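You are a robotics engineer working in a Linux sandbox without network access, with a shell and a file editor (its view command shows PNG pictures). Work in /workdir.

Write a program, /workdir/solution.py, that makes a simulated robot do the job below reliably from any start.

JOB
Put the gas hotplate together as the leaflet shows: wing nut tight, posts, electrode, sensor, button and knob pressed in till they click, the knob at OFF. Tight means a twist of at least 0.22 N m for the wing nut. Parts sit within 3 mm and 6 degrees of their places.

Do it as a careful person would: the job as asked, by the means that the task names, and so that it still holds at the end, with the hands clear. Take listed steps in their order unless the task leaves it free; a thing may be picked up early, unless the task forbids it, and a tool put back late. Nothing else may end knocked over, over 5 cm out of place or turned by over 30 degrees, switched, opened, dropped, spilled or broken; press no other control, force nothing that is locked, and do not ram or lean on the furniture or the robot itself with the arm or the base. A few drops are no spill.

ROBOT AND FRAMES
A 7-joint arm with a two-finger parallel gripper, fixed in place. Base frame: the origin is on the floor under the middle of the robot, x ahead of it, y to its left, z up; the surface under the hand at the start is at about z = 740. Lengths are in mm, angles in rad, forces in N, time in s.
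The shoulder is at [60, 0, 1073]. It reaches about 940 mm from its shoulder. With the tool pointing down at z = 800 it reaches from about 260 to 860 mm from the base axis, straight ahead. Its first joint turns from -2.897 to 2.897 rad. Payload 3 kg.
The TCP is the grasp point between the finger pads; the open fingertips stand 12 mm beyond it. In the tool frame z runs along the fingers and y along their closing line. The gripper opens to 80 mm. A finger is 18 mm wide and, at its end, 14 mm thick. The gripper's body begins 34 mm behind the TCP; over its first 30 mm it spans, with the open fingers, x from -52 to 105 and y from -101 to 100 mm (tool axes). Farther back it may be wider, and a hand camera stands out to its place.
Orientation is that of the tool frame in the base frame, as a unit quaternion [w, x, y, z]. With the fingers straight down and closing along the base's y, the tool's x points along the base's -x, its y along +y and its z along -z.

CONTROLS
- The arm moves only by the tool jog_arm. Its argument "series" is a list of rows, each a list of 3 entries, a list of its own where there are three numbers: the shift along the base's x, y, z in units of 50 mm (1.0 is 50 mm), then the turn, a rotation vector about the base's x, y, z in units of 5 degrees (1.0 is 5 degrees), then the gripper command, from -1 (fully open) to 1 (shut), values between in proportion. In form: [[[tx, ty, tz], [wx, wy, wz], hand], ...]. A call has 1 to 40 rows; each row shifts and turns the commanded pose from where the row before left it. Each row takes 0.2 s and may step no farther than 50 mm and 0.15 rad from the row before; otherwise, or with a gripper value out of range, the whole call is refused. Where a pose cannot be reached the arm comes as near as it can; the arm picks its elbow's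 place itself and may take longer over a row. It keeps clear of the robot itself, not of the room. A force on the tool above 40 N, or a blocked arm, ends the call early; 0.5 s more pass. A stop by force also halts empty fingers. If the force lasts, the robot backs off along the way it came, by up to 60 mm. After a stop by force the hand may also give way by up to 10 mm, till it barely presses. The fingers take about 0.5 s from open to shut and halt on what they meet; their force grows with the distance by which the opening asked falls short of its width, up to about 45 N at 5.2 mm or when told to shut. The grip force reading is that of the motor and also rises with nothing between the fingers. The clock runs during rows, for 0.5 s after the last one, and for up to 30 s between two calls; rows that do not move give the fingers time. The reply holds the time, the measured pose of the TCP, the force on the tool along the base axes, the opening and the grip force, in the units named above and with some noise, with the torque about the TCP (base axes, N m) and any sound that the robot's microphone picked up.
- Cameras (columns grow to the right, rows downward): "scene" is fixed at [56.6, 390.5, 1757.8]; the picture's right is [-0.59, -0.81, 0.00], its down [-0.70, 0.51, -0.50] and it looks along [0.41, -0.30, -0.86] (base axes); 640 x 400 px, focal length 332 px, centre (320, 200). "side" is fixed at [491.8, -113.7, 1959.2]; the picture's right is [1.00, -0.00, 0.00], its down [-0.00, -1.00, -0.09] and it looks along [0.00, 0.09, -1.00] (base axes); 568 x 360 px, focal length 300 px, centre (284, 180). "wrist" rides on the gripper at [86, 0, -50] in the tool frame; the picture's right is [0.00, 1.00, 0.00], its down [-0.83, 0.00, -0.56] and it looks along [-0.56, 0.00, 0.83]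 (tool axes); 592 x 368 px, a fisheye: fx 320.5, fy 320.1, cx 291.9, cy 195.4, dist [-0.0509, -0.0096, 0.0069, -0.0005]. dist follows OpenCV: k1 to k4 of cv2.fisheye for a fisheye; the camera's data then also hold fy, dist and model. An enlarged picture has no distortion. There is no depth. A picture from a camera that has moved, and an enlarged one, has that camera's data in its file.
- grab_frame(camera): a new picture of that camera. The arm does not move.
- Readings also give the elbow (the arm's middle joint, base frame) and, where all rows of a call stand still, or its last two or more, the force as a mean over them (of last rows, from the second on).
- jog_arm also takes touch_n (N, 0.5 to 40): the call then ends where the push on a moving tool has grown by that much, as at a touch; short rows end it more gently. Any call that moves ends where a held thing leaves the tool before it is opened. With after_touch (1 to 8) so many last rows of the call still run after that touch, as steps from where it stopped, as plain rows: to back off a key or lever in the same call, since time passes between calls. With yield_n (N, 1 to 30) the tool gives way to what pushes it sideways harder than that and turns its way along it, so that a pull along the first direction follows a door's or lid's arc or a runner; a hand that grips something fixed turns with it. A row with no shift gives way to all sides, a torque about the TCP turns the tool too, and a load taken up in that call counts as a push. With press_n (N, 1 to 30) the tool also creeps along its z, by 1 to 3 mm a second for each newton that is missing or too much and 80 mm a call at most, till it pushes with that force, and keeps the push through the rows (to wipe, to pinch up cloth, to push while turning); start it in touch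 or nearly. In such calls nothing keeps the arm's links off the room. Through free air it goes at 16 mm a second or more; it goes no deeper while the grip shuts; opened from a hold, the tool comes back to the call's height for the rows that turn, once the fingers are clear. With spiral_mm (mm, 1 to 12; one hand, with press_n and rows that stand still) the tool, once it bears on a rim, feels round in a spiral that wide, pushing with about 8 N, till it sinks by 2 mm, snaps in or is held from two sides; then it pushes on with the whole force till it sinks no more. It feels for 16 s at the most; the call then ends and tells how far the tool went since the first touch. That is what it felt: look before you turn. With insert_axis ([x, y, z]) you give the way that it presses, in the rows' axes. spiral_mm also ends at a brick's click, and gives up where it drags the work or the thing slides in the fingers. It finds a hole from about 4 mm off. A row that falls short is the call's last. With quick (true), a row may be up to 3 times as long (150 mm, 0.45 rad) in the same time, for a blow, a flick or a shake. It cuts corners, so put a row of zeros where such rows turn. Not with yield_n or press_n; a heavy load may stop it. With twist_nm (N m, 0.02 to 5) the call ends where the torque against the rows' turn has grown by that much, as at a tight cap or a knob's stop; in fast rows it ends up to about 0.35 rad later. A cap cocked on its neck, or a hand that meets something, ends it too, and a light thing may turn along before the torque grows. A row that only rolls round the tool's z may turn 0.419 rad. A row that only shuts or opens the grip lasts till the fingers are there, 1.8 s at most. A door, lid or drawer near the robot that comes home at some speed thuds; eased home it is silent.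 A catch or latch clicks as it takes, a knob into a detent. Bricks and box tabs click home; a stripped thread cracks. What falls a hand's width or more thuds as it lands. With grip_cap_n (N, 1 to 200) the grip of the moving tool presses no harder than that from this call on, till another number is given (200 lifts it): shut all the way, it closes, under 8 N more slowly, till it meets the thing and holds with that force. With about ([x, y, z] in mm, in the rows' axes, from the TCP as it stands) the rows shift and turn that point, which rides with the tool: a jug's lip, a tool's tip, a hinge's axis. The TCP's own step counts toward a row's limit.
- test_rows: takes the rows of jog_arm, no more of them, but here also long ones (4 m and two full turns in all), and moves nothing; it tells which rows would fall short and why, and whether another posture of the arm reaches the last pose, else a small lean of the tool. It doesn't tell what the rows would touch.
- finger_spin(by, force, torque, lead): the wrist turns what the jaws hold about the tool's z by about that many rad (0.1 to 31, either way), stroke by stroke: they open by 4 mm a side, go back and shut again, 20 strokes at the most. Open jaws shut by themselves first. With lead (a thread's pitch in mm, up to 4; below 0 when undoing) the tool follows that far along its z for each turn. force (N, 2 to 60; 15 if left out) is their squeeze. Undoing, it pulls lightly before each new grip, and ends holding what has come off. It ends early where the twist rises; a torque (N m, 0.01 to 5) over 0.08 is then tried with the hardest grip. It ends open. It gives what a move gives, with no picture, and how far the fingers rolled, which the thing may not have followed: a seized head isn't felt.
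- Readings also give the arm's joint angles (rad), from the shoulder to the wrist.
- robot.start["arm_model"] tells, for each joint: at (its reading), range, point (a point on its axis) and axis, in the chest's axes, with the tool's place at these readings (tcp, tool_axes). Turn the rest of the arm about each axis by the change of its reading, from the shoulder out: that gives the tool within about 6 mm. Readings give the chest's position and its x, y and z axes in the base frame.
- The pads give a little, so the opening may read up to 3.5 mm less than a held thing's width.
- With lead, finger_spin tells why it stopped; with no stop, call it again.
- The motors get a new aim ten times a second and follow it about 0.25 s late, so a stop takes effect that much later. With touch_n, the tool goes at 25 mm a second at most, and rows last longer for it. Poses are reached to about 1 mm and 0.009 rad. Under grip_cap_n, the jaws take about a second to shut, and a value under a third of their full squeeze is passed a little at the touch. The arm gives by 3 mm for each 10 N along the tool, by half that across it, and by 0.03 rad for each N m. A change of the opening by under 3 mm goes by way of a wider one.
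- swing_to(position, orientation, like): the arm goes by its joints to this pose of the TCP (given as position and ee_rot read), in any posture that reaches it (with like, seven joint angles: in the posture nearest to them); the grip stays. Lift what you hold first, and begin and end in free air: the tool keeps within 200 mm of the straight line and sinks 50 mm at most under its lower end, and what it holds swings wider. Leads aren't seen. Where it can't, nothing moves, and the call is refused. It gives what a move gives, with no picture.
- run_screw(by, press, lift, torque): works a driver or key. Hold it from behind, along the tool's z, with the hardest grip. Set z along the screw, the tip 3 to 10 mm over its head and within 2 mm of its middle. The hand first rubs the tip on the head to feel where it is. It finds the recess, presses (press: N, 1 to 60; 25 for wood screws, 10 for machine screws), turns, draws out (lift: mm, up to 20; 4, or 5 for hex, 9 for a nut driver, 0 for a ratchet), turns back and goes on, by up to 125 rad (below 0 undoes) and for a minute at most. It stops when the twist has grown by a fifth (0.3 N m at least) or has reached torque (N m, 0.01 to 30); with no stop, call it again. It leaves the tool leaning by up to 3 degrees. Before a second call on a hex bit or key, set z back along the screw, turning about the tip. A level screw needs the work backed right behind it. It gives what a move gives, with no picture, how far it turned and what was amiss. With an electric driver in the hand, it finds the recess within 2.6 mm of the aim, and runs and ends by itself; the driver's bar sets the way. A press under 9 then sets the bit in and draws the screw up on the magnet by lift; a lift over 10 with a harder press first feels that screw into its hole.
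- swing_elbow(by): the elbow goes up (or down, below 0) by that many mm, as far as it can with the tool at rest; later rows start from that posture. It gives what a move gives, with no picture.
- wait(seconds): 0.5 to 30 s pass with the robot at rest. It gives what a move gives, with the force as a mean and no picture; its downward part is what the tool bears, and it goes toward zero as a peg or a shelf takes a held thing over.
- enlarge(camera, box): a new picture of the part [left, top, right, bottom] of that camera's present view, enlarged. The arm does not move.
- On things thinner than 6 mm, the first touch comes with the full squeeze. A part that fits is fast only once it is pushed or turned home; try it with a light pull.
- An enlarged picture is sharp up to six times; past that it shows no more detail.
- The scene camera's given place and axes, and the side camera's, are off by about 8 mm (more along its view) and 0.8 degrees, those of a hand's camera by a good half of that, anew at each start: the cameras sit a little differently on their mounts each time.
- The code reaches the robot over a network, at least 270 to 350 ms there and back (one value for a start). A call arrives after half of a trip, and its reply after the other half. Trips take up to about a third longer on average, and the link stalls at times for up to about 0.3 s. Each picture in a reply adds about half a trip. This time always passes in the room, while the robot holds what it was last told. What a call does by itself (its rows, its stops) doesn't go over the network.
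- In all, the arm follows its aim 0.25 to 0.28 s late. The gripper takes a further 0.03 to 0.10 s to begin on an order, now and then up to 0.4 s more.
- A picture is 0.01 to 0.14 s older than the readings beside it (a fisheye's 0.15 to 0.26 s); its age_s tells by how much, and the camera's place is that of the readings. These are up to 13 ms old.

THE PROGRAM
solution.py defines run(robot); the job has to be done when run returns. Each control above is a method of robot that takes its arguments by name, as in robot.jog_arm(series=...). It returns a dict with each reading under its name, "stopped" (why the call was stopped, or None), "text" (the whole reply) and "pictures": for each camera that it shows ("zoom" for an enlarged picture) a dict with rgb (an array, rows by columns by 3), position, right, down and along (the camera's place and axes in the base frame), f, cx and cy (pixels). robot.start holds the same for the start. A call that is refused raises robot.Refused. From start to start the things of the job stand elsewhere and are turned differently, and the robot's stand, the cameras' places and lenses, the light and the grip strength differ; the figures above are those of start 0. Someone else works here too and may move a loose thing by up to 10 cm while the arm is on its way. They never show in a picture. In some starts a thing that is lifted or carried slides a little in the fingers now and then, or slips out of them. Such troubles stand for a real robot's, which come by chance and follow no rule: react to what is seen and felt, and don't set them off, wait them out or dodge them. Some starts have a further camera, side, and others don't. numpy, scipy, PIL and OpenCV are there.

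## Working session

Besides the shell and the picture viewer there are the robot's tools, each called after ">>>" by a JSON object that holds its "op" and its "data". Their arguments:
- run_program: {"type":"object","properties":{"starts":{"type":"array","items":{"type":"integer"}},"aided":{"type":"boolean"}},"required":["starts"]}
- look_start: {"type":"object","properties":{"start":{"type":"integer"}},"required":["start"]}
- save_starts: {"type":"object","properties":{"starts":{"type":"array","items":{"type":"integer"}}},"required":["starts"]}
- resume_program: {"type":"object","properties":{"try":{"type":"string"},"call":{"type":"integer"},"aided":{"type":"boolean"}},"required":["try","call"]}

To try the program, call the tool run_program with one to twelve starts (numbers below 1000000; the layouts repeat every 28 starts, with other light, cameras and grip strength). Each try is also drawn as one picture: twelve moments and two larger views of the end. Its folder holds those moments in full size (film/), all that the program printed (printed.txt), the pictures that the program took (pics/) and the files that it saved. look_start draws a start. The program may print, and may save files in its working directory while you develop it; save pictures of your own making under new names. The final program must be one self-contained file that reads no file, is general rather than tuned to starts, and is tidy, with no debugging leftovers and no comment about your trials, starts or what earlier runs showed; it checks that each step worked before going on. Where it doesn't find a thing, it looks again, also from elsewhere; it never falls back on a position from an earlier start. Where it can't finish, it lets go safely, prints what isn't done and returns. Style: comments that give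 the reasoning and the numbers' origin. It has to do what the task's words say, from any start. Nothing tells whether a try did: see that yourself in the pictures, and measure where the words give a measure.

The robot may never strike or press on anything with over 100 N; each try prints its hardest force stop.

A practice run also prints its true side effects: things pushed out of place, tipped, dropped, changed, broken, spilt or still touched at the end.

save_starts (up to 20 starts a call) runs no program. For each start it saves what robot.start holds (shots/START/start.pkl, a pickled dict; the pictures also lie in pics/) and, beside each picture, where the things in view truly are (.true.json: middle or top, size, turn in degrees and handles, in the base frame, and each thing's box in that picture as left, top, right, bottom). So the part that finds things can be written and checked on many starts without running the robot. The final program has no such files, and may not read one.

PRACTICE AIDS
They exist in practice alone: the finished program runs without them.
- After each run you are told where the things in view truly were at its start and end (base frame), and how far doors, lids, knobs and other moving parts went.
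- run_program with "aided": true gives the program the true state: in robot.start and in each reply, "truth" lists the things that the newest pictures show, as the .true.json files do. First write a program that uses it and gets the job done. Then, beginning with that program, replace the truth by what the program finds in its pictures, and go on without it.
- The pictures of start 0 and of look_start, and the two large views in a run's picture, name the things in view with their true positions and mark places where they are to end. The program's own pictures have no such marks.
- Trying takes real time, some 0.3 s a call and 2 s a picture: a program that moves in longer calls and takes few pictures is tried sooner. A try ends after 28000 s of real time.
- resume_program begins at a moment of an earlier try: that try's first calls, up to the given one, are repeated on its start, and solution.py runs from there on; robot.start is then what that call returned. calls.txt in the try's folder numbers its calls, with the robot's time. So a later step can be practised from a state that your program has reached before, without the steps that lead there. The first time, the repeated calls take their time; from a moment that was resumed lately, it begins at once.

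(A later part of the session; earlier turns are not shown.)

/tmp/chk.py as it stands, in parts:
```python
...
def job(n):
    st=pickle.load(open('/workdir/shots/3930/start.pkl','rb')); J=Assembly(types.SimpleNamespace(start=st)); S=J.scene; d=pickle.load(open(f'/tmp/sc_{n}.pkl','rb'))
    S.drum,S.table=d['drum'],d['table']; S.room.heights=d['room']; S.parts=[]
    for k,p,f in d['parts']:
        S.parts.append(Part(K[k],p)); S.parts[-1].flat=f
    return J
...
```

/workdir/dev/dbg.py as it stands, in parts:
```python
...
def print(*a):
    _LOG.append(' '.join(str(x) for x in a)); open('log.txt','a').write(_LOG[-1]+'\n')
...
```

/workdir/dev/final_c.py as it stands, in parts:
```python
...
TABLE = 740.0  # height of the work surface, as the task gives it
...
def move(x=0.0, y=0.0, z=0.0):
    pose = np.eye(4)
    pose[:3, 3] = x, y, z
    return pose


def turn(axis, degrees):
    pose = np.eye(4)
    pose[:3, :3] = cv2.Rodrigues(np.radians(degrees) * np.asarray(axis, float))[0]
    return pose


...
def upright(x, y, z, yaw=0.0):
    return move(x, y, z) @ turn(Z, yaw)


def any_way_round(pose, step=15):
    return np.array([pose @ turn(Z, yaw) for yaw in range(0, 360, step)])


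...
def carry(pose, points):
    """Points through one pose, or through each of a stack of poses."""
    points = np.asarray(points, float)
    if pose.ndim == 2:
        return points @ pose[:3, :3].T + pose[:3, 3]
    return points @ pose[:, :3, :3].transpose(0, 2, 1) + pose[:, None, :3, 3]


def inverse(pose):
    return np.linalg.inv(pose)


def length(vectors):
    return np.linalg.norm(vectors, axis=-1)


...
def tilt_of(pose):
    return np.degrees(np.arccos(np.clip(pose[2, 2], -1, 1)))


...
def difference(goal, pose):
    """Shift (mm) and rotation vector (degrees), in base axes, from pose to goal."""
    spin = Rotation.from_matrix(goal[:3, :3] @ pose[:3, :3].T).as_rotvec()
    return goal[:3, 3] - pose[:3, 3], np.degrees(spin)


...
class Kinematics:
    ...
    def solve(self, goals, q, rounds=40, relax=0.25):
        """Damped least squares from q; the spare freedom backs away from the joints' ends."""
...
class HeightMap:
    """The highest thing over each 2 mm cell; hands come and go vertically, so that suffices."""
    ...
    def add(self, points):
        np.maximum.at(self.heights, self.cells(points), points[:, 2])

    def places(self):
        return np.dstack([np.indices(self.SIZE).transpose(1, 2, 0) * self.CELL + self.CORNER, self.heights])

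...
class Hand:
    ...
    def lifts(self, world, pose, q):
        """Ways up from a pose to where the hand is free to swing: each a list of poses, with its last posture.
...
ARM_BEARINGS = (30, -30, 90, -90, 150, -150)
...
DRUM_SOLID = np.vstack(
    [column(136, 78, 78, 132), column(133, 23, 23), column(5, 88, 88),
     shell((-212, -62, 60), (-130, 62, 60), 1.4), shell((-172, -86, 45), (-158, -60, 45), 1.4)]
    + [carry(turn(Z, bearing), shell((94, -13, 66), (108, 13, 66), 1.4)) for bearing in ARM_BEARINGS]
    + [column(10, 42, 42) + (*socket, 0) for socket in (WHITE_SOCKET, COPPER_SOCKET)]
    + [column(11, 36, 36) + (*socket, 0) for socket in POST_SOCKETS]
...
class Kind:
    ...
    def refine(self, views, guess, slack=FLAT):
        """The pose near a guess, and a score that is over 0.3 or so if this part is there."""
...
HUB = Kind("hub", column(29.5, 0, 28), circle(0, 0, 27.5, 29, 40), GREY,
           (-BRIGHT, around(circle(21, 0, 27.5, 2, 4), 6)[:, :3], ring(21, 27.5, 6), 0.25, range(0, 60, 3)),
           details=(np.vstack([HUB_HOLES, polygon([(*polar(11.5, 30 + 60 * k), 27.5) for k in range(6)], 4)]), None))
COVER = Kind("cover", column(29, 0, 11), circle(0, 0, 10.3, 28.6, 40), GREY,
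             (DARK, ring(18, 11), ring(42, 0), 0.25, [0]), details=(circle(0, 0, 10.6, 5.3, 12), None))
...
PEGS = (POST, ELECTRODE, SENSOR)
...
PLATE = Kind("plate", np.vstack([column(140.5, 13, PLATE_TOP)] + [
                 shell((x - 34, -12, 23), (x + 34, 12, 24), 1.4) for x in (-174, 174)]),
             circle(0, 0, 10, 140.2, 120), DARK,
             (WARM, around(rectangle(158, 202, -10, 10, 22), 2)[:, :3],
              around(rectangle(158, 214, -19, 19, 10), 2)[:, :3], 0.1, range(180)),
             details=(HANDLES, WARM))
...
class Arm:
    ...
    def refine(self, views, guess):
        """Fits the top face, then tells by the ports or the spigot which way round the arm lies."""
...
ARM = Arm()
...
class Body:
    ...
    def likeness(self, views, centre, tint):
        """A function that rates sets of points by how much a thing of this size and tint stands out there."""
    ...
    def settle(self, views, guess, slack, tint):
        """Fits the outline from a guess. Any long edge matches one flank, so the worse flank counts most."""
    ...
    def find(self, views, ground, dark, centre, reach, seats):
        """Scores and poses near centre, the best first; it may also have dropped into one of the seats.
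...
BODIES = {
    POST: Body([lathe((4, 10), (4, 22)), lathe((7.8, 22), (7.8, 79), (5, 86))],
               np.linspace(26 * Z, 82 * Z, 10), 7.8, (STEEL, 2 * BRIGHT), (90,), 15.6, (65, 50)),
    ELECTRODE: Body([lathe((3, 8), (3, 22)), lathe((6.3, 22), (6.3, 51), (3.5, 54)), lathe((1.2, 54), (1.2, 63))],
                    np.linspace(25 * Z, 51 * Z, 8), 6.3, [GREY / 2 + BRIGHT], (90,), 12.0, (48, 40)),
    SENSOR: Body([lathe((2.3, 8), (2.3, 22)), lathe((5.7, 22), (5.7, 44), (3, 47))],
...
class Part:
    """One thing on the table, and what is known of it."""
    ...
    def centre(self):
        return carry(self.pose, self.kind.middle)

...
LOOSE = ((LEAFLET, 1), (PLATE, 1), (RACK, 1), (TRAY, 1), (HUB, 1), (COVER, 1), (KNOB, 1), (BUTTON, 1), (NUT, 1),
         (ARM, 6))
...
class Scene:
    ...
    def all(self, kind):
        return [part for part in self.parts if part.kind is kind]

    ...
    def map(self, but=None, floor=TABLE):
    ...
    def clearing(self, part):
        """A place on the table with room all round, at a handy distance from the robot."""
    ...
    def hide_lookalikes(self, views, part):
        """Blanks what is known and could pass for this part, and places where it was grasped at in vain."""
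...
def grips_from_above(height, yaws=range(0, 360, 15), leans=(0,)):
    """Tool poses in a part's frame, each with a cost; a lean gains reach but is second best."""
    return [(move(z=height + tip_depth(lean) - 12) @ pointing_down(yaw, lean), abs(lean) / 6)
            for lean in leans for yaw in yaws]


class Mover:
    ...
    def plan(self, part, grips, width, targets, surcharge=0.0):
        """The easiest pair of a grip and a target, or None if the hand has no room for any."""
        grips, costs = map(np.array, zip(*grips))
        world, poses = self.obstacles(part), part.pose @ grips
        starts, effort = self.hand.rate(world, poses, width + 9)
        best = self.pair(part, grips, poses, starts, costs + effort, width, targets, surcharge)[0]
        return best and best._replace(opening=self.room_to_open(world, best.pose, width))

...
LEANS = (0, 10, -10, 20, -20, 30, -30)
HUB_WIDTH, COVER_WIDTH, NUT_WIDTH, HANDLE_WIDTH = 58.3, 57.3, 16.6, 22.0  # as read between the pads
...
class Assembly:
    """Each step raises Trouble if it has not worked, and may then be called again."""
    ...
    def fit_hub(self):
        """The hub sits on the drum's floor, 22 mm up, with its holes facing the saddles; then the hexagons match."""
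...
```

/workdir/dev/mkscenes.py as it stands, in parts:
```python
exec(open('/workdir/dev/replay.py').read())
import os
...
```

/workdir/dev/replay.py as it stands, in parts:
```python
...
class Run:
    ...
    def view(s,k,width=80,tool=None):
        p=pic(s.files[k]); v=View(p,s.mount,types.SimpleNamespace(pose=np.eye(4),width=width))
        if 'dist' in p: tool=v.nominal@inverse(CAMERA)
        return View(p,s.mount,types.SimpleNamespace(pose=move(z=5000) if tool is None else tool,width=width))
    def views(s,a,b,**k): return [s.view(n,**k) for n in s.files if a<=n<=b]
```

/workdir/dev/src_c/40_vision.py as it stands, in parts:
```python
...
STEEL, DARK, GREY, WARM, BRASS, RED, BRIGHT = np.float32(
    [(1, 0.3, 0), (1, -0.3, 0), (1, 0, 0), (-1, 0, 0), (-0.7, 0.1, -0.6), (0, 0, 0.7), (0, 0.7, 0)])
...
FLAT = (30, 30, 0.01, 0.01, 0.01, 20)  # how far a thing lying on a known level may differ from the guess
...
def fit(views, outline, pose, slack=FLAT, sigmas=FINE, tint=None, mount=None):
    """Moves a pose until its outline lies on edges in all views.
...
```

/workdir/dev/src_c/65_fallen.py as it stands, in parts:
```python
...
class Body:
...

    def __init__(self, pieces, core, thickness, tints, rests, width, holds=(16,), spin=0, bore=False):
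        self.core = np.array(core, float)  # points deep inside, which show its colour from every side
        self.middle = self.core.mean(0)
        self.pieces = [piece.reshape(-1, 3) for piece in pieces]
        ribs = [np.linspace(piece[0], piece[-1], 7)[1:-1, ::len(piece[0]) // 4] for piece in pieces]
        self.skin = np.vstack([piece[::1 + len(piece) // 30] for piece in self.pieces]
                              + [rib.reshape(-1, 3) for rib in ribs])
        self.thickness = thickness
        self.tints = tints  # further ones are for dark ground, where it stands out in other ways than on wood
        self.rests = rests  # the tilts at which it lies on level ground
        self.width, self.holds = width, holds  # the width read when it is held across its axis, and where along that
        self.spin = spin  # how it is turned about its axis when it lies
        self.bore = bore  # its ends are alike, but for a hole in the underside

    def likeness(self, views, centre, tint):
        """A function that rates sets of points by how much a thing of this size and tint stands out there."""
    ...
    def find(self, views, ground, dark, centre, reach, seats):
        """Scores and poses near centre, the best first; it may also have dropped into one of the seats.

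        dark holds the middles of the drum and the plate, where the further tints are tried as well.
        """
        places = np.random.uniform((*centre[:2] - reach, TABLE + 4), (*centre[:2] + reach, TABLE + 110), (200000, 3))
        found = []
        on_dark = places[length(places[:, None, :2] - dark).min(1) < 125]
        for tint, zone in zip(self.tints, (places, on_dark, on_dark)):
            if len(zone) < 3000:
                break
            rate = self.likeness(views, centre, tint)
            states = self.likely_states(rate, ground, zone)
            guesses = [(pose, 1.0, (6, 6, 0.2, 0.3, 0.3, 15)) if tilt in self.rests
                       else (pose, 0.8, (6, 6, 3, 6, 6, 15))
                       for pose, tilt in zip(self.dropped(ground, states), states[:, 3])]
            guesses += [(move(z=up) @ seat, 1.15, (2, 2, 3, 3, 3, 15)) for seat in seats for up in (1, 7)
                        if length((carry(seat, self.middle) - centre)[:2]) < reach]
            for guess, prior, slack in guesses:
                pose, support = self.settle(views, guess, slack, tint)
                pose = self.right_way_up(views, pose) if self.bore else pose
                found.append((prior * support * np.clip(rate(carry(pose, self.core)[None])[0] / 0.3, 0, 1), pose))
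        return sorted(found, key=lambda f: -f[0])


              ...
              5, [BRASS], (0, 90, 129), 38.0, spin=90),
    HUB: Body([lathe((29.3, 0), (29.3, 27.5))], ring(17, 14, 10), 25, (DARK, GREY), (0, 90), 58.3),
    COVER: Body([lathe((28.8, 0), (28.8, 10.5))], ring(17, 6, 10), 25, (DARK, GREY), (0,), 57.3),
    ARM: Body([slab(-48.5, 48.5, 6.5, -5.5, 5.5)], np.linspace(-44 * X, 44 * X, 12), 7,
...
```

View /tmp/a.png

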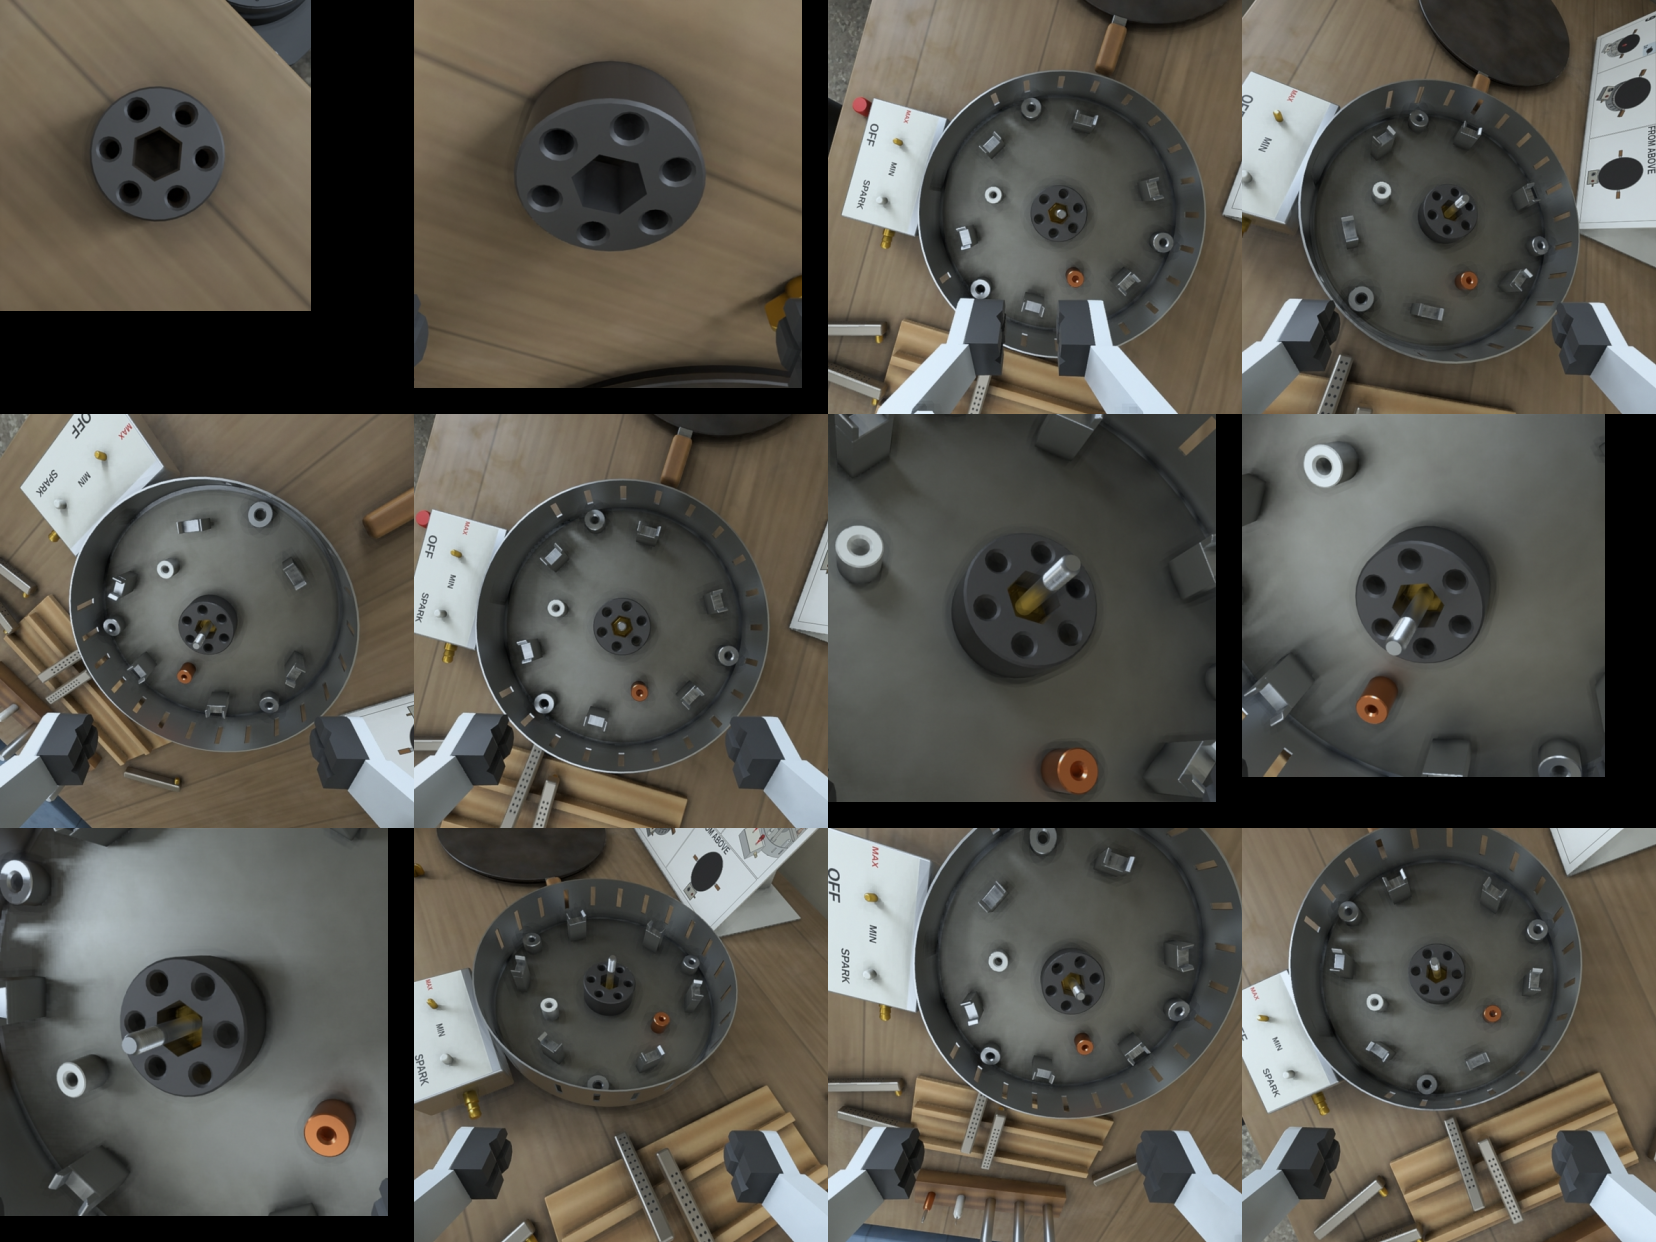

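```bash
cd /workdir; cat > /tmp/h2.py <<'E'
exec(open('/workdir/dev/replay.py').read())
R=Run('/workdir/runs/055_start6856')
seat=R.drum@upright(0,0,22,30)
ground=HeightMap(); ground.add(carry(R.drum,DRUM_SOLID))
B=BODIES[HUB]
for a,b in ((55,59),(62,66)):
    V=R.views(a,b); c=carry(seat,B.middle)
    f=B.find(V,ground,np.array([R.drum[:2,3]]),c,20,[seat])
    print('find',[(round(s,2),carry(inverse(seat),p[:3,3]).round(1).tolist(),round(tilt_of(p))) for s,p in f[:3]])
    for tint in B.tints:
        p,s=B.settle(V,move(z=1)@seat,(2,2,3,3,3,15),tint); print(' support %.2f rate %.2f'%(s,B.likeness(V,c,tint)(carry(p,B.core)[None])[0]))
    for up in (0,5,10):
      for slack in (FLAT,(1,1,5,.01,.01,5)):
        p,s=HUB.refine(V,move(z=up)@seat,slack); print(' refine',up,slack,'%.2f'%s,*difference(p,seat))
      for tint in (None,DARK):
        p,s=fit(V,lambda eye:HUB.details[0],move(z=up)@seat,(1,1,5,.01,.01,8),tint=tint); print('  details',up,tint is None,'%.2f'%s,*difference(p,seat))
print('empty seat')
V=[R.view(k) for k in list(R.files)[3:8]]
for vs in (V[:3],V[2:]):
    p,s=HUB.refine(vs,seat); print(' refine %.2f'%s)
    p,s=fit(vs,lambda eye:HUB.details[0],seat,(1,1,5,.01,.01,8)); print('  details %.2f'%s,*difference(p,seat))
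E
python3 /tmp/h2.py; grep -n "^def fit" -A48 dev/src/40_vision.py; grep -n "^FLAT\|^FINE\|^DARK\|^GREY\|BRIGHT =" dev/src/*.py; grep -l "find .* cover" runs/*/log.txt; grep -h "find .* \(cover\|hub\)" runs/*/log.txt | head -40
```

```text
find [(np.float64(0.41), [-0.3, 0.2, 0.0], 1), (np.float64(0.41), [-0.4, 0.3, 0.0], 2), (np.float64(0.36), [-0.4, -0.0, 0.4], 0)]
 support 0.66 rate 0.16
 support 0.26 rate -0.18
 refine 0 (30, 30, 0.01, 0.01, 0.01, 20) 0.25 [-0.7  0.1 -0. ] [-0.   0.   1.1]
 refine 0 (1, 1, 5, 0.01, 0.01, 5) 0.25 [-0.7  0.1 -0.5] [-0.   0.   1.1]
  details 0 True 0.74 [-0.7  0.1 -0.6] [-0.   0.   1.1]
  details 0 False 0.47 [-0.8  0.2 -1. ] [-0.   0.   1.2]
 refine 5 (30, 30, 0.01, 0.01, 0.01, 20) 0.15 [-3.1 -0.8  5. ] [-0.   0.   0.3]
 refine 5 (1, 1, 5, 0.01, 0.01, 5) 0.25 [-0.7  0.1 -0.5] [-0.   0.   1.1]
  details 5 True 0.74 [-0.7  0.1 -0.6] [-0.   0.   1.1]
  details 5 False 0.47 [-0.8  0.2 -1.1] [-0.   0.   1.2]
 refine 10 (30, 30, 0.01, 0.01, 0.01, 20) 0.10 [-6.1 -1.5 10. ] [-0.   0.   0.1]
 refine 10 (1, 1, 5, 0.01, 0.01, 5) 0.25 [-0.7  0.1 -0.5] [-0.   0.   1.1]
  details 10 True 0.74 [-0.7  0.1 -0.6] [-0.   0.   1.1]
  details 10 False 0.47 [-0.8  0.2 -1. ] [-0.   0.   1.2]
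find [(np.float64(0.26), [-0.4, 0.3, -0.4], 1), (np.float64(0.25), [-0.4, 0.3, -0.4], 1), (np.float64(0.21), [-0.5, 0.1, -0.3], 0)]
 support 0.55 rate 0.12
 support 0.23 rate -0.22
 refine 0 (30, 30, 0.01, 0.01, 0.01, 20) 0.19 [-1.   0.6 -0. ] [-0.   0.   1.3]
 refine 0 (1, 1, 5, 0.01, 0.01, 5) 0.22 [-1.1  0.6 -0.5] [-0.   0.   1.3]
  details 0 True 0.47 [-1.   0.6 -0.2] [-0.   0.   1.3]
  details 0 False 0.30 [-1.1  0.6 -0.1] [-0.   0.   1.2]
 refine 5 (30, 30, 0.01, 0.01, 0.01, 20) 0.06 [ 1.4 -1.7  5. ] [-0.   0.   1.4]
 refine 5 (1, 1, 5, 0.01, 0.01, 5) 0.22 [-1.1  0.6 -0.5] [-0.   0.   1.3]
  details 5 True 0.47 [-1.   0.6 -0.2] [-0.   0.   1.3]
  details 5 False 0.30 [-1.   0.7 -0.1] [-0.   0.   1.2]
 refine 10 (30, 30, 0.01, 0.01, 0.01, 20) 0.02 [ 1.7 -2.8 10. ] [-0.   0.  56.7]
 refine 10 (1, 1, 5, 0.01, 0.01, 5) 0.22 [-1.1  0.6 -0.5] [-0.   0.   1.3]
  details 10 True 0.19 [-0.4  0.3  8. ] [  0.   -0.  -10.6]
  details 10 False 0.21 [-0.6  0.3  0.8] [ 0.  -0.  -0.4]
empty seat
 refine 0.00
  details 0.20 [  0.3   0.4 -11.9] [-0.   0.   4.2]
 refine 0.00
  details 0.19 [  0.3  -0.5 -13.2] [-0.   0.   3.9]
133:def fit(views, outline, pose, slack=FLAT, sigmas=FINE, tint=None, mount=None):
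134-    """Moves a pose until its outline lies on edges in all views.
135-
136-    outline(eye) gives the edges that can be seen from there, in the thing's own frame.
137-    Each point is drawn to the edges within about sigma pixels, with sigma shrinking.
138-    Returns the pose and the share of the outline that found an edge; with a mount
139-    given, that is adjusted as well and returned third.
140-    """
141-    spread = np.r_[slack, (8, 8, 8, 1, 1, 1)][:6 if mount is None else 12]
142-    total, support = np.zeros(len(spread)), 0.0
143-    for sigma in sigmas:
144-        rows = []
145-        for view in views:
146-            points, tangents = np.hsplit(placed(pose, outline(carry(inverse(pose), view.pose[:3, 3]))), 2)
147-            pixels, normals, offsets, weights, seen = view.edges(points, tangents, np.ceil(2.5 * sigma + 1), tint)
148-            points = points[seen]
149-            pull = np.stack([((view.project(points + 0.1 * axis) - pixels) * normals).sum(1) * 10
150-                             for axis in (X, Y, Z)], 1)
151-            frames = [(pose, 1)] + ([] if mount is None else [(view.pose, -1)])
152-            jac = [sign * part @ frame[:3, :3] for frame, sign in frames
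153-                   for part in (pull, np.radians(np.cross(points - frame[:3, 3], pull)))]
154-            rows.append((np.hstack(jac), offsets, weights))
155-        jac, offsets, weights = (np.concatenate(part) for part in zip(*rows))
156-        if len(jac) < 8:
157-            support = 0.0
158-            break
159-        change = np.zeros(len(spread))
160-        for _ in range(6):
161-            near = weights * np.exp(-0.5 * ((offsets - (jac @ change)[:, None]) / sigma) ** 2)
162-            mass = near.sum(1)
163-            target, trust = (near * offsets).sum(1) / (mass + 1e-9), mass / (mass + 0.15)
164-            normal = (jac.T * trust) @ jac / sigma ** 2 + np.diag(spread ** -2.0)
165-            change = np.linalg.solve(normal, (jac.T * trust) @ target / sigma ** 2 - total / spread ** 2)
166-        total, support, pose = total + change, trust.mean(), pose @ twist(change)
167-        if mount is not None:
168-            mount = mount @ twist(change[6:])
169-            for view in views:
170-                view.pose = view.nominal @ mount
171-    return (pose, support) if mount is None else (pose, support, mount)
172-
173-
174-def spot(view, shape, tint, yaws, centre, reach, cell=2.0, least=0.33):
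175-    """Poses near centre where a level outline lies on edges of its tint, the best first.
176-
177-    The picture is redrawn as if seen from straight above, at the outline's height, and the
178-    outline is laid on it everywhere, at each of the yaws.
179-    """
180-    steps = np.arange(-reach, reach + cell, cell)
181-    x, y = np.meshgrid(centre[0] + steps, centre[1] + steps)
dev/src/40_vision.py:79:STEEL, DARK, GREY, WARM, BRASS, RED, BRIGHT = np.float32(
dev/src/40_vision.py:129:FLAT = (30, 30, 0.01, 0.01, 0.01, 20)  # how far a thing lying on a known level may differ from the guess
dev/src/40_vision.py:130:FINE = (6, 4, 2.5, 1.5, 1, 0.7)
runs/034_start6/log.txt
runs/035_start10/log.txt
runs/036_start33/log.txt
runs/043_start20/log.txt
   [490 1060s] find 1 cover 120 3 0.55 [-23. 160.   5.] true-est [-0.2 -0.2  0.2] yaw 57.0/144 tilt 180/0
   [498 1072s] find 2 cover 20 3 0.46 [-23. 161.   3.] true-est [ 0.3 -1.5  2.2] yaw 57.0/75 tilt 180/1
   [575 1226s] find 1 cover 120 3 0.13 [126. -31.  42.] true-est [113.6 357.2 -23.7] yaw -154.0/-122 tilt 0/0
   [583 1238s] find 2 cover 120 3 0.25 [ 95. -91.  49.] true-est [177.4 378.  -31.2] yaw -154.0/-128 tilt 0/95
   [591 1250s] find 3 cover 20 3 0.14 [103. -31.  73.] true-est [130.  340.7 -54.1] yaw -154.0/23 tilt 0/0
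   [599 1264s] find 4 cover 120 3 0.46 [-46. 302.  20.] true-est [-0.7  0.6 -1.5] yaw -154.0/-161 tilt 0/1
   [607 1277s] find 5 cover 20 3 0.20 [-46. 304.  21.] true-est [-1.8 -1.5 -2.6] yaw -154.0/-50 tilt 0/0
   [615 1289s] find 6 cover 20 3 0.08 [ 35. 113.  54.] true-est [ 75.8 191.5 -35.9] yaw -154.0/-164 tilt 0/117
   [623 1302s] find 7 cover 120 3 0.17 [114. -50.  79.] true-est [135.  362.1 -60.5] yaw -154.0/-117 tilt 0/94
   [631 1315s] find 8 cover 120 3 0.18 [128. -19.  61.] true-est [103.8 349.2 -43.4] yaw -154.0/-29 tilt 0/85
   [639 1328s] find 9 cover 120 3 0.12 [-313. -101.    6.] true-est [473.4  96.2  13.1] yaw -154.0/121 tilt 0/0
   [647 1339s] find 10 cover 120 3 0.08 [-314.  125.    6.] true-est [313.7 -64.   12.8] yaw -154.0/163 tilt 0/0
   [655 1351s] find 11 cover 120 3 0.18 [  -6. -300.   26.] true-est [397.1 453.6  -7.3] yaw -154.0/-141 tilt 0/58
   [663 1365s] find 12 cover 120 3 0.31 [-46. 303.  19.] true-est [-1.1 -0.9 -1.1] yaw -154.0/17 tilt 0/171
   [671 1377s] find 13 cover 20 3 0.27 [-46. 304.  21.] true-est [-1.6 -1.4 -2.8] yaw -154.0/-88 tilt 0/0
   [679 1391s] find 14 cover 120 3 0.20 [  27. -300.   27.] true-est [373.7 477.9  -8.8] yaw -154.0/-115 tilt 0/119
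   [687 1403s] find 15 cover 120 3 0.18 [ -30. -298.   32.] true-est [412.4 435.7 -13.7] yaw -154.0/-155 tilt 0/120
   [695 1416s] find 16 cover 120 3 0.07 [ 53. 305.   7.] true-est [-72.5  68.6  10.3] yaw -154.0/-90 tilt 0/174
   [703 1428s] find 17 cover 120 3 0.56 [-46. 303.  18.] true-est [-1.7 -0.4  0.2] yaw -154.0/-77 tilt 0/1
   [711 1440s] find 18 cover 20 3 0.22 [-47. 304.  21.] true-est [-1.4 -1.6 -2.9] yaw -154.0/-176 tilt 0/0
   [719 1460s] find 19 cover 120 3 0.09 [ 434. -191.   25.] true-est [  9.  688.2  -7.4] yaw -154.0/-44 tilt 0/76
   [727 1472s] find 20 cover 120 3 0.08 [229. 115.  29.] true-est [-63.  327.  -11.1] yaw -154.0/136 tilt 0/77
   [736 1488s] find 21 cover 120 3 0.09 [ 431. -297.   24.] true-est [ 86.1 760.7  -6.3] yaw -154.0/-43 tilt 0/68
   [744 1501s] find 22 cover 120 3 0.09 [  76. -533.    4.] true-est [503.8 677.2  14.1] yaw -154.0/-20 tilt 0/174
   [753 1518s] find 23 cover 120 3 0.02 [221. 242.  24.] true-est [-146.9  230.9   -6.3] yaw -154.0/144 tilt 0/100
   [761 1531s] find 24 cover 120 3 0.06 [-97. 450.  14.] true-est [ -69.  -140.9    4.1] yaw -154.0/81 tilt 0/161
   [770 1547s] find 25 cover 120 3 0.07 [ 173. -533.    2.] true-est [435.7 745.4  15.5] yaw -154.0/-61 tilt 0/178
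   [778 1559s] find 26 cover 120 3 0.13 [-238. -558.   -5.] true-est [743.1 472.2  22.5] yaw -154.0/150 tilt 0/170
   [787 1574s] find 27 cover 120 3 0.07 [ 99. 467.  12.] true-est [-219.1  -13.8    5.2] yaw -154.0/29 tilt 0/170
   [795 1586s] find 28 cover 120 3 0.10 [-103.  441.   19.] true-est [ -58.9 -138.3   -0.7] yaw -154.0/43 tilt 0/0
   [805 1605s] find 29 cover 120 3 0.30 [ 410. -562.   -0.] true-est [288.2 933.7  17.9] yaw -154.0/-96 tilt 0/156
   [815 1626s] find 30 cover 120 3 0.02 [201. 466.  31.] true-est [-291.2   58.9  -13.3] yaw -154.0/-46 tilt 0/82
   [825 1644s] find 31 cover 120 3 0.13 [ 10. 530.  20.] true-est [-201.  -121.4   -2.3] yaw -154.0/131 tilt 0/175
   [835 1659s] find 32 cover 120 3 0.14 [-220.  724.   27.] true-est [-175.5 -420.9   -9.3] yaw -154.0/48 tilt 0/78
   [59 124s] find 1 hub 120 3 0.30 [-229.  222.   27.] true-est [ -2.7   4.9 -13.1] yaw 101.0/-65 tilt 0/89
   [67 137s] find 2 hub 20 3 0.14 [-227.  225.   28.] true-est [ -2.    0.7 -14.4] yaw 101.0/148 tilt 0/90
   [75 149s] find 3 hub 120 3 0.30 [-229.  232.   27.] true-est [  4.   -2.9 -12.7] yaw 101.0/147 tilt 0/91
   [83 164s] find 4 hub 20 3 0.19 [-227.  226.   26.] true-est [ -1.7   0.6 -12.3] yaw 101.0/73 tilt 0/90
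   [91 180s] find 5 hub 120 3 0.35 [-228.  214.   27.] true-est [ -9.1   9.2 -13.2] yaw 101.0/-60 tilt 0/90
   [99 195s] find 6 hub 20 3 0.16 [-227.  225.   25.] true-est [ -2.5   1.  -11. ] yaw 101.0/159 tilt 0/89
```

```bash
cd /workdir; cat > /tmp/h3.py <<'E'
exec(open('/workdir/dev/replay.py').read())
for d in sys.argv[1:]:
    R=Run(d); ks=list(R.files); c=carry(R.drum,(-25,0,60))
    tops=[]
    for k in ks[18:]:
        p=json.load(open(R.files[k][:-4]+'.json'))
        if 'dist' in p: continue
        e=np.array(p['position']); a=np.array(p['along'])
        if 270<length(e-c)<310 and length(np.cross(c-e,a))<15: tops.append(k)
    calls=[l.split() for l in open(d+'/calls.txt') if l[0].isdigit()]
    spin=[int(c[0]) for c in calls if c[3]=='finger_spin'][0]
    before=[k for k in tops if k<spin]; after=[k for k in tops if k>spin]
    def sc(kind,seat,K):
        V=[R.view(k) for k in K]; B=BODIES[kind]; out=[]
        for tint in B.tints:
            rate=B.likeness(V,carry(seat,B.middle),tint)
            for up in (1,7):
                p,s=B.settle(V,move(z=up)@seat,(2,2,3,3,3,15),tint); r=rate(carry(p,B.core)[None])[0]
                out.append((s*np.clip(r/.1,0,1)+1e-3*s,s,r,p[2,3]-seat[2,3]))
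        return '%.2f %5.2f %4.0f |'%max(out)[1:]
    hub,cov=R.drum@upright(0,0,22,30),R.drum@move(z=62.5)
    print(d[-9:],'hub+',sc(HUB,hub,before[:1]),'hub-',sc(HUB,hub,ks[3:6]),'cov+',sc(COVER,cov,after[:2]),'cov-',sc(COVER,cov,before[-2:]),flush=True)
E
(timeout 100 python3 /tmp/h3.py runs/055_start{6002,6298,6575,5057,5338,5620,5901} runs/050_start{2800,3083,3365,3648,4212,4493,4776} > /tmp/c1.txt 2>&1 &)
sed -n 36,110p runs/055_start6298/calls.txt | awk '{printf "%s %s %s; ",$1,$2,$4}'
cat > /tmp/chk3.py <<'E'
exec(open('/tmp/chk.py').read().split("for n in sys.argv")[0])
J=job(26); S=J.scene; M=J.mover; H=J.hand
p=S.all(HUB)[0]; places=any_way_round(S.clearing(p)); print(places[0][:3,3])
for it in range(4):
    t=M.plan(p,grips_from_above(31,leans=LEANS),HUB_WIDTH,places)
    print(round(t.cost,1),t.start.round(2).tolist(),t.pose[:3,2].round(2).tolist())
    for load in (0,1):
        w=S.map(but=p) if load else S.map()
        a=move(z=25 if load else 55)@t.pose; q=H.kin.solve(a[None],t.start[None],10,0)[0][0]
        H.load=carry(inverse(t.grip),HUB.solid[::23])+10*Z if load else None
        print('  load',load,[(way[-1][:3,3].round().tolist()) for way,qq in H.lifts(w,a,q)])
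    M.failures.append(t.pose); H.load=None
E
timeout 100 python3 /tmp/chk3.py; sleep 12; cat /tmp/c1.txt
```

```text
36 56.6 grab_frame; 37 79.6 swing_to; 38 82.8 swing_to; 39 83.1 enlarge; 40 85.3 jog_arm; 41 87.5 swing_to; 42 87.8 enlarge; 43 91.0 jog_arm; 44 92.5 jog_arm; 45 94.4 jog_arm; 46 96.3 jog_arm; 47 97.5 swing_to; 48 98.6 jog_arm; 49 101.1 jog_arm; 50 102.6 jog_arm; 51 104.6 jog_arm; 52 107.8 swing_to; 53 108.1 enlarge; 54 110.7 swing_to; 55 111.1 enlarge; 56 113.1 jog_arm; 57 115.2 swing_to; 58 115.7 enlarge; 59 118.9 jog_arm; 60 120.8 jog_arm; 61 122.7 jog_arm; 62 124.6 jog_arm; 63 126.0 swing_to; 64 127.2 jog_arm; 65 129.7 jog_arm; 66 131.2 jog_arm; 67 133.0 jog_arm; 68 135.5 swing_to; 69 135.9 enlarge; 70 138.7 swing_to; 71 139.0 enlarge; 72 141.2 jog_arm; 73 143.4 swing_to; 74 143.8 enlarge; 75 147.0 jog_arm; 76 148.5 jog_arm; 77 150.3 jog_arm; 78 152.3 jog_arm; 79 153.5 swing_to; 80 154.6 jog_arm; 81 157.0 jog_arm; 82 158.5 jog_arm; 83 160.4 jog_arm; 84 162.7 swing_to; 85 163.0 enlarge; 86 166.6 swing_to; 87 166.9 enlarge; 88 168.9 jog_arm; 89 171.3 swing_to; 90 171.7 enlarge; 91 174.9 jog_arm; 92 176.4 jog_arm; 93 178.2 jog_arm; 94 179.4 jog_arm; 95 182.6 swing_to; 96 184.5 jog_arm; 97 187.2 jog_arm; 98 188.7 jog_arm; 99 190.5 jog_arm; 100 191.8 jog_arm; 101 193.8 jog_arm; 102 196.9 swing_to; 103 197.2 enlarge; 104 200.5 swing_to; 105 200.9 enlarge; 106 203.4 jog_arm; 107 206.8 jog_arm; 108 208.8 swing_to; 109 210.1 swing_to; 110 213.1 jog_arm; [340. 544. 740.]
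6.1 [0.38, 0.2, 0.01, 2.84, -0.11, 0.27, -0.05] [-0.15, -0.09, -0.98]
  load 0 [[348.0, 123.0, 827.0], [348.0, 123.0, 852.0], [348.0, 123.0, 877.0], [348.0, 123.0, 902.0], [348.0, 123.0, 927.0], [348.0, 123.0, 977.0], [348.0, 123.0, 1027.0], [348.0, 123.0, 1102.0]]
  load 1 [[348.0, 123.0, 822.0], [348.0, 123.0, 847.0], [348.0, 123.0, 872.0], [348.0, 123.0, 897.0], [348.0, 123.0, 947.0], [348.0, 123.0, 997.0], [348.0, 123.0, 1072.0]]
6.2 [0.46, 0.2, -0.03, 2.84, 0.29, 0.26, -3.01] [-0.17, -0.0, -0.98]
  load 0 [[348.0, 123.0, 827.0], [348.0, 123.0, 852.0], [348.0, 123.0, 877.0], [348.0, 123.0, 902.0], [348.0, 123.0, 927.0], [348.0, 123.0, 977.0], [348.0, 123.0, 1027.0], [348.0, 123.0, 1102.0]]
  load 1 [[348.0, 123.0, 822.0], [348.0, 123.0, 847.0], [348.0, 123.0, 872.0], [348.0, 123.0, 897.0], [348.0, 123.0, 947.0], [348.0, 123.0, 997.0], [348.0, 123.0, 1072.0]]
6.7 [0.66, 0.21, -0.24, 2.86, -0.25, 0.23, -0.4] [-0.08, -0.15, -0.98]
  load 0 [[348.0, 123.0, 827.0], [348.0, 123.0, 852.0], [348.0, 123.0, 877.0], [348.0, 123.0, 902.0], [348.0, 123.0, 927.0], [348.0, 123.0, 977.0], [348.0, 123.0, 1027.0], [348.0, 123.0, 1102.0]]
  load 1 [[348.0, 123.0, 822.0], [348.0, 123.0, 847.0], [348.0, 123.0, 872.0], [348.0, 123.0, 897.0], [348.0, 123.0, 947.0], [348.0, 123.0, 997.0], [348.0, 123.0, 1072.0]]
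7.0 [0.71, 0.22, -0.2, 2.83, 0.78, 0.27, -2.9] [-0.15, 0.08, -0.98]
  load 0 [[348.0, 123.0, 827.0], [348.0, 123.0, 852.0], [348.0, 123.0, 877.0], [348.0, 123.0, 902.0], [348.0, 123.0, 927.0], [348.0, 123.0, 977.0], [348.0, 123.0, 1027.0], [348.0, 123.0, 1102.0]]
  load 1 [[348.0, 123.0, 822.0], [348.0, 123.0, 847.0], [348.0, 123.0, 872.0], [348.0, 123.0, 897.0], [348.0, 123.0, 947.0], [348.0, 123.0, 997.0], [348.0, 123.0, 1072.0]]
start6002 hub+ 0.42  0.15    5 | hub- 0.01 -0.30   16 | cov+ 0.78  0.12   -2 | cov- 0.30 -0.07  -16 |
start6298 hub+ 0.00 -0.26    7 | hub- 0.02 -0.32   15 | cov+ 0.80  0.12    1 | cov- 0.35 -0.12  -18 |
start6575 hub+ 0.00 -0.22    7 | hub- 0.03 -0.34   14 | cov+ 0.83  0.15    0 | cov- 0.37 -0.00  -16 |
start5057 hub+ 0.59  0.21    6 | hub- 0.03 -0.34   14 | cov+ 0.83  0.14    1 | cov- 0.45  0.15    1 |
start5338 hub+ 0.54  0.20    5 | hub- 0.02 -0.33   11 | cov+ 0.78  0.14    1 | cov- 0.31  0.03  -16 |
start5620 hub+ 0.56  0.24    5 | hub- 0.02 -0.33   10 | cov+ 0.79  0.12    0 | cov- 0.32  0.02  -17 |
```

```bash
cd /workdir; cat /tmp/c1.txt | tail -8; python3 - <<'E'
f='/workdir/dev/src/65_fallen.py'; s=open(f).read()
def rep(a,b):
    global s
    assert s.count(a)==1,a
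    s=s.replace(a,b)
rep("holds=(16,), spin=0, bore=False):","holds=(16,), spin=0, bore=False, dull=False):")
rep("""but for a hole in the underside
""","""but for a hole in the underside
        self.dull = dull  # cast iron stands out half as much from dark ground as it does from wood
""")
rep("""                found.append((prior * support * np.clip(rate(carry(pose, self.core)[None])[0] / 0.3, 0, 1), pose))
""","""                core = carry(pose, self.core)
                usual = 0.15 if self.dull and length(core.mean(0)[:2] - dark).min() < 125 else 0.3
                found.append((prior * support * np.clip(rate(core[None])[0] / usual, 0, 1), pose))
""")
rep("(0, 90), 58.3),","(0, 90), 58.3, dull=True),")
rep("(0,), 57.3),","(0,), 57.3, dull=True),")
open(f,'w').write(s)
E
cat > /tmp/h4.py <<'E'
exec(open('/workdir/dev/replay.py').read())
def show(f,D): return [(round(float(s),2),carry(inverse(D),p[:3,3]).round().tolist(),round(tilt_of(p))) for s,p in f[:1]]
if sys.argv[1]=='x':
    R=Run('/workdir/runs/055_start6856'); st=pickle.load(open('/workdir/shots/3930/start.pkl','rb')); J=Assembly(types.SimpleNamespace(start=st)); S=J.scene
    d=pickle.load(open('/tmp/sc_24.pkl','rb')); K={k.name:k for k,_ in LOOSE+tuple((p,1) for p in PEGS)}
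    S.drum,S.table=R.drum,d['table']; S.room.heights=d['room']; S.parts=[Part(K[k],p) for k,p,f in d['parts']]
    hub=S.all(HUB)[0]; hub.fallen=True; hub.pose=R.drum@move(z=25)
    sets=iter([(55,59),(62,66)]); S.views_round=lambda *a:R.views(*next(sets,(0,0)))
    J.fit_hub(); print('fitted',hub.fitted)
    ks=[k for k in R.files if k>=55]; g=S.map(but=hub); dark=np.array([R.drum[:2,3],S.all(PLATE)[0].centre[:2]])
    for i in range(0,len(ks)-2,3):
        V=[R.view(k) for k in ks[i:i+3]]; a=V[0].pose; c=a[:3,3]+a[:3,2]*(TABLE+40-a[2,3])/a[2,2]
        if length(c[:2]-dark).min()<170:
            S.hide_lookalikes(V,hub); f=BODIES[HUB].find(V,g,dark,c,120,[hub.pose])
            print(ks[i],carry(inverse(R.drum),c).round(),show(f,R.drum),'false',show([x for x in f if length(carry(x[1],BODIES[HUB].middle)[:2]-R.drum[:2,3])>25],R.drum),flush=True)
else:
  for d in sys.argv[1:]:
    R=Run(d); ks=list(R.files); c=carry(R.drum,(-25,0,60)); tops=[]
    for k in ks[18:]:
        p=json.load(open(R.files[k][:-4]+'.json'))
        if 'dist' not in p and 270<length(np.array(p['position'])-c)<310 and length(np.cross(c-p['position'],p['along']))<15: tops.append(k)
    spin=[int(l.split()[0]) for l in open(d+'/calls.txt') if 'finger_spin' in l][0]
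    g=HeightMap(); g.add(carry(R.drum,DRUM_SOLID)); dark=R.drum[None,:2,3]; hub,cov=R.drum@upright(0,0,22,30),R.drum@move(z=62.5)
    a=show(BODIES[HUB].find([R.view(k) for k in ks[3:6]],g,dark,c,120,[hub]),R.drum)
    g.add(carry(hub,HUB.solid)); [g.add(carry(R.drum@turn(Z,b)@move(63.5,0,56.5),ARM.solid)) for b in ARM_BEARINGS]
    b=show(BODIES[COVER].find([R.view(k) for k in tops if k<spin][-2:],g,dark,c,120,[cov]),R.drum)
    e=show(BODIES[COVER].find([R.view(k) for k in tops if k>spin][:2],g,dark,c,120,[cov]),R.drum)
    print(d[-9:],'no hub',a,'no cover',b,'cover',e,flush=True)
E
(timeout 70 python3 /tmp/h4.py runs/055_start{6002,6298,6575,5338,5620,5901} runs/050_start{2800,3083,3365,3648} > /tmp/c1.txt 2>&1 &) ; timeout 70 python3 /tmp/h4.py x; sleep 10; cat /tmp/c1.txt
```

```text
start5901 hub+ 0.42  0.24    7 | hub- 0.02 -0.32   17 | cov+ 0.69  0.09    1 | cov- 0.28  0.02  -21 |
start2800 hub+ 0.00 -0.22    7 | hub- 0.02 -0.31   12 | cov+ 0.79  0.13    0 | cov- 0.35  0.05  -17 |
start3083 hub+ 0.56  0.25    5 | hub- 0.02 -0.32   15 | cov+ 0.79  0.14   -0 | cov- 0.31  0.06  -17 |
start3365 hub+ 0.45  0.14    5 | hub- 0.03 -0.34    9 | cov+ 0.80  0.12    0 | cov- 0.31 -0.04  -17 |
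start3648 hub+ 0.52  0.28    7 | hub- 0.02 -0.34   16 | cov+ 0.75  0.12    2 | cov- 0.39  0.09  -19 |
start4212 hub+ 0.52  0.24    4 | hub- 0.01 -0.33   15 | cov+ 0.80  0.13    1 | cov- 0.30  0.00  -18 |
start4493 hub+ 0.58  0.17    6 | hub- 0.02 -0.33   12 | cov+ 0.79  0.15    2 | cov- 0.38 -0.05  -17 |
start4776 hub+ 0.61  0.15    5 | hub- 0.03 -0.35    9 | cov+ 0.83  0.14    0 | cov- 0.38 -0.02  -16 |
fitted True
55 [ 2. -1. 40.] [(0.77, [-0.0, 0.0, 22.0], 1)] false [(0.14, [59.0, -97.0, 58.0], 90)]
62 [ 1. -3. 40.] [(0.51, [-0.0, 0.0, 22.0], 1)] false [(0.03, [5.0, -35.0, 52.0], 90)]
69 [-17. -71.  40.] [(0.75, [-1.0, -1.0, 22.0], 2)] false [(0.21, [75.0, -75.0, 60.0], 62)]
76 [-1. -3. 40.] [(0.51, [-0.0, 0.0, 22.0], 1)] false [(0.02, [-17.0, -56.0, 52.0], 90)]
83 [-17. 108.  40.] [(0.77, [-1.0, 0.0, 22.0], 3)] false [(0.11, [69.0, 76.0, 71.0], 90)]
90 [-1. -3. 40.] [(0.49, [-1.0, 0.0, 22.0], 1)] false [(0.03, [25.0, 22.0, 52.0], 90)]
139 [-15. 288.  40.] [(0.1, [-99.0, 310.0, 39.0], 104)] false [(0.1, [-99.0, 310.0, 39.0], 104)]
232 [-13. 468.  40.] [(0.09, [113.0, 447.0, 32.0], 132)] false [(0.09, [113.0, 447.0, 32.0], 132)]
start6002 no hub [(0.21, [59.0, -100.0, 49.0], 65)] no cover [(0.32, [-95.0, -49.0, 94.0], 83)] cover [(0.75, [-0.0, 1.0, 61.0], 2)]
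start6298 no hub [(0.2, [-39.0, -137.0, 60.0], 115)] no cover [(0.35, [-2.0, -118.0, 92.0], 97)] cover [(0.79, [0.0, 1.0, 64.0], 1)]
start6575 no hub [(0.26, [62.0, -103.0, 40.0], 65)] no cover [(0.39, [-3.0, -118.0, 92.0], 98)] cover [(0.96, [-0.0, 0.0, 63.0], 1)]
start5338 no hub [(0.23, [77.0, -126.0, 52.0], 115)] no cover [(0.35, [-32.0, -111.0, 76.0], 79)] cover [(0.89, [0.0, -0.0, 64.0], 1)]
start5620 no hub [(0.24, [-33.0, -116.0, 41.0], 63)] no cover [(0.33, [-2.0, -109.0, 89.0], 82)] cover [(0.81, [0.0, -0.0, 63.0], 2)]
start5901 no hub [(0.24, [76.0, -125.0, 54.0], 115)] no cover [(0.31, [-2.0, -110.0, 88.0], 83)] cover [(0.51, [-1.0, -0.0, 63.0], 2)]
```

```bash
cd /workdir; pkill -f h4.py; python3 - <<'E'
f='/workdir/dev/src/65_fallen.py'; s=open(f).read()
def rep(a,b):
    global s
    assert s.count(a)==1,a
    s=s.replace(a,b)
rep("# cast iron stands out half as much from dark ground as it does from wood","# cast iron stands out only half as much on its seat in the dark drum as on wood")
rep("""                core = carry(pose, self.core)
                usual = 0.15 if self.dull and length(core.mean(0)[:2] - dark).min() < 125 else 0.3
                found.append((prior * support * np.clip(rate(core[None])[0] / usual, 0, 1), pose))
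""","""                at_seat = any(length((pose - seat)[:3, 3]) < 12 for seat in seats)  # it may stick 10 mm short of it
                contrast = rate(carry(pose, self.core)[None])[0] / (0.15 if self.dull and at_seat else 0.3)
                found.append((prior * support * np.clip(contrast, 0, 1), pose))
""")
open(f,'w').write(s)
E
(timeout 45 python3 /tmp/h4.py runs/055_start{6575,5901} runs/050_start{3648,3083} > /tmp/c1.txt 2>&1 &) ; timeout 45 python3 /tmp/h4.py x; sleep 3; cat /tmp/c1.txt
dev/build.sh; python3 dev/unused.py; awk 'length>120' solution.py | wc -l; cp solution.py dev/final_d.py; rm -rf dev/src_d; cp -r dev/src dev/src_d; diff dev/final_c.py solution.py
```

```text
fitted True
55 [ 2. -1. 40.] [(0.77, [-0.0, 0.0, 22.0], 1)] false [(0.16, [123.0, -3.0, 41.0], 38)]
62 [ 1. -3. 40.] [(0.51, [-0.0, 0.0, 22.0], 1)] false [(0.01, [3.0, -38.0, 45.0], 87)]
69 [-17. -71.  40.] [(0.75, [-1.0, -1.0, 22.0], 2)] false [(0.2, [82.0, -79.0, 52.0], 90)]
76 [-1. -3. 40.] [(0.51, [-0.0, 0.0, 22.0], 1)] false [(0.02, [33.0, -13.0, 93.0], 90)]
83 [-17. 108.  40.] [(0.77, [-1.0, 0.0, 22.0], 3)] false [(0.12, [95.0, 57.0, 61.0], 92)]
90 [-1. -3. 40.] [(0.49, [-1.0, 0.0, 22.0], 1)] false [(0.01, [7.0, -55.0, 55.0], 90)]
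139 [-15. 288.  40.] [(0.09, [-99.0, 310.0, 38.0], 104)] false [(0.09, [-99.0, 310.0, 38.0], 104)]
232 [-13. 468.  40.] [(0.09, [95.0, 436.0, 14.0], 48)] false [(0.09, [95.0, 436.0, 14.0], 48)]
start6575 no hub [(0.23, [87.0, -84.0, 32.0], 47)] no cover [(0.38, [-3.0, -108.0, 91.0], 82)] cover [(0.96, [-0.0, 0.0, 63.0], 1)]
start5901 no hub [(0.19, [-53.0, -88.0, 65.0], 90)] no cover [(0.31, [-2.0, -110.0, 88.0], 83)] cover [(0.51, [-1.0, -0.0, 63.0], 2)]
start3648 no hub [(0.2, [-53.0, -87.0, 65.0], 89)] no cover [(0.38, [-3.0, -108.0, 89.0], 81)] cover [(0.74, [0.0, -0.0, 64.0], 5)]
start3083 no hub [(0.27, [87.0, -83.0, 42.0], 65)] no cover [(0.27, [-115.0, 14.0, 82.0], 60)] cover [(0.88, [0.0, 0.0, 62.0], 2)]
unused def run
undefined top self
0
1056c1056
<     def __init__(self, pieces, core, thickness, tints, rests, width, holds=(16,), spin=0, bore=False):
---
>     def __init__(self, pieces, core, thickness, tints, rests, width, holds=(16,), spin=0, bore=False, dull=False):
1068a1069
>         self.dull = dull  # cast iron stands out only half as much on its seat in the dark drum as on wood
1175c1176,1178
<                 found.append((prior * support * np.clip(rate(carry(pose, self.core)[None])[0] / 0.3, 0, 1), pose))
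---
>                 at_seat = any(length((pose - seat)[:3, 3]) < 12 for seat in seats)  # it may stick 10 mm short of it
>                 contrast = rate(carry(pose, self.core)[None])[0] / (0.15 if self.dull and at_seat else 0.3)
>                 found.append((prior * support * np.clip(contrast, 0, 1), pose))
1194,1195c1197,1198
<     HUB: Body([lathe((29.3, 0), (29.3, 27.5))], ring(17, 14, 10), 25, (DARK, GREY), (0, 90), 58.3),
<     COVER: Body([lathe((28.8, 0), (28.8, 10.5))], ring(17, 6, 10), 25, (DARK, GREY), (0,), 57.3),
---
>     HUB: Body([lathe((29.3, 0), (29.3, 27.5))], ring(17, 14, 10), 25, (DARK, GREY), (0, 90), 58.3, dull=True),
>     COVER: Body([lathe((28.8, 0), (28.8, 10.5))], ring(17, 6, 10), 25, (DARK, GREY), (0,), 57.3, dull=True),
```

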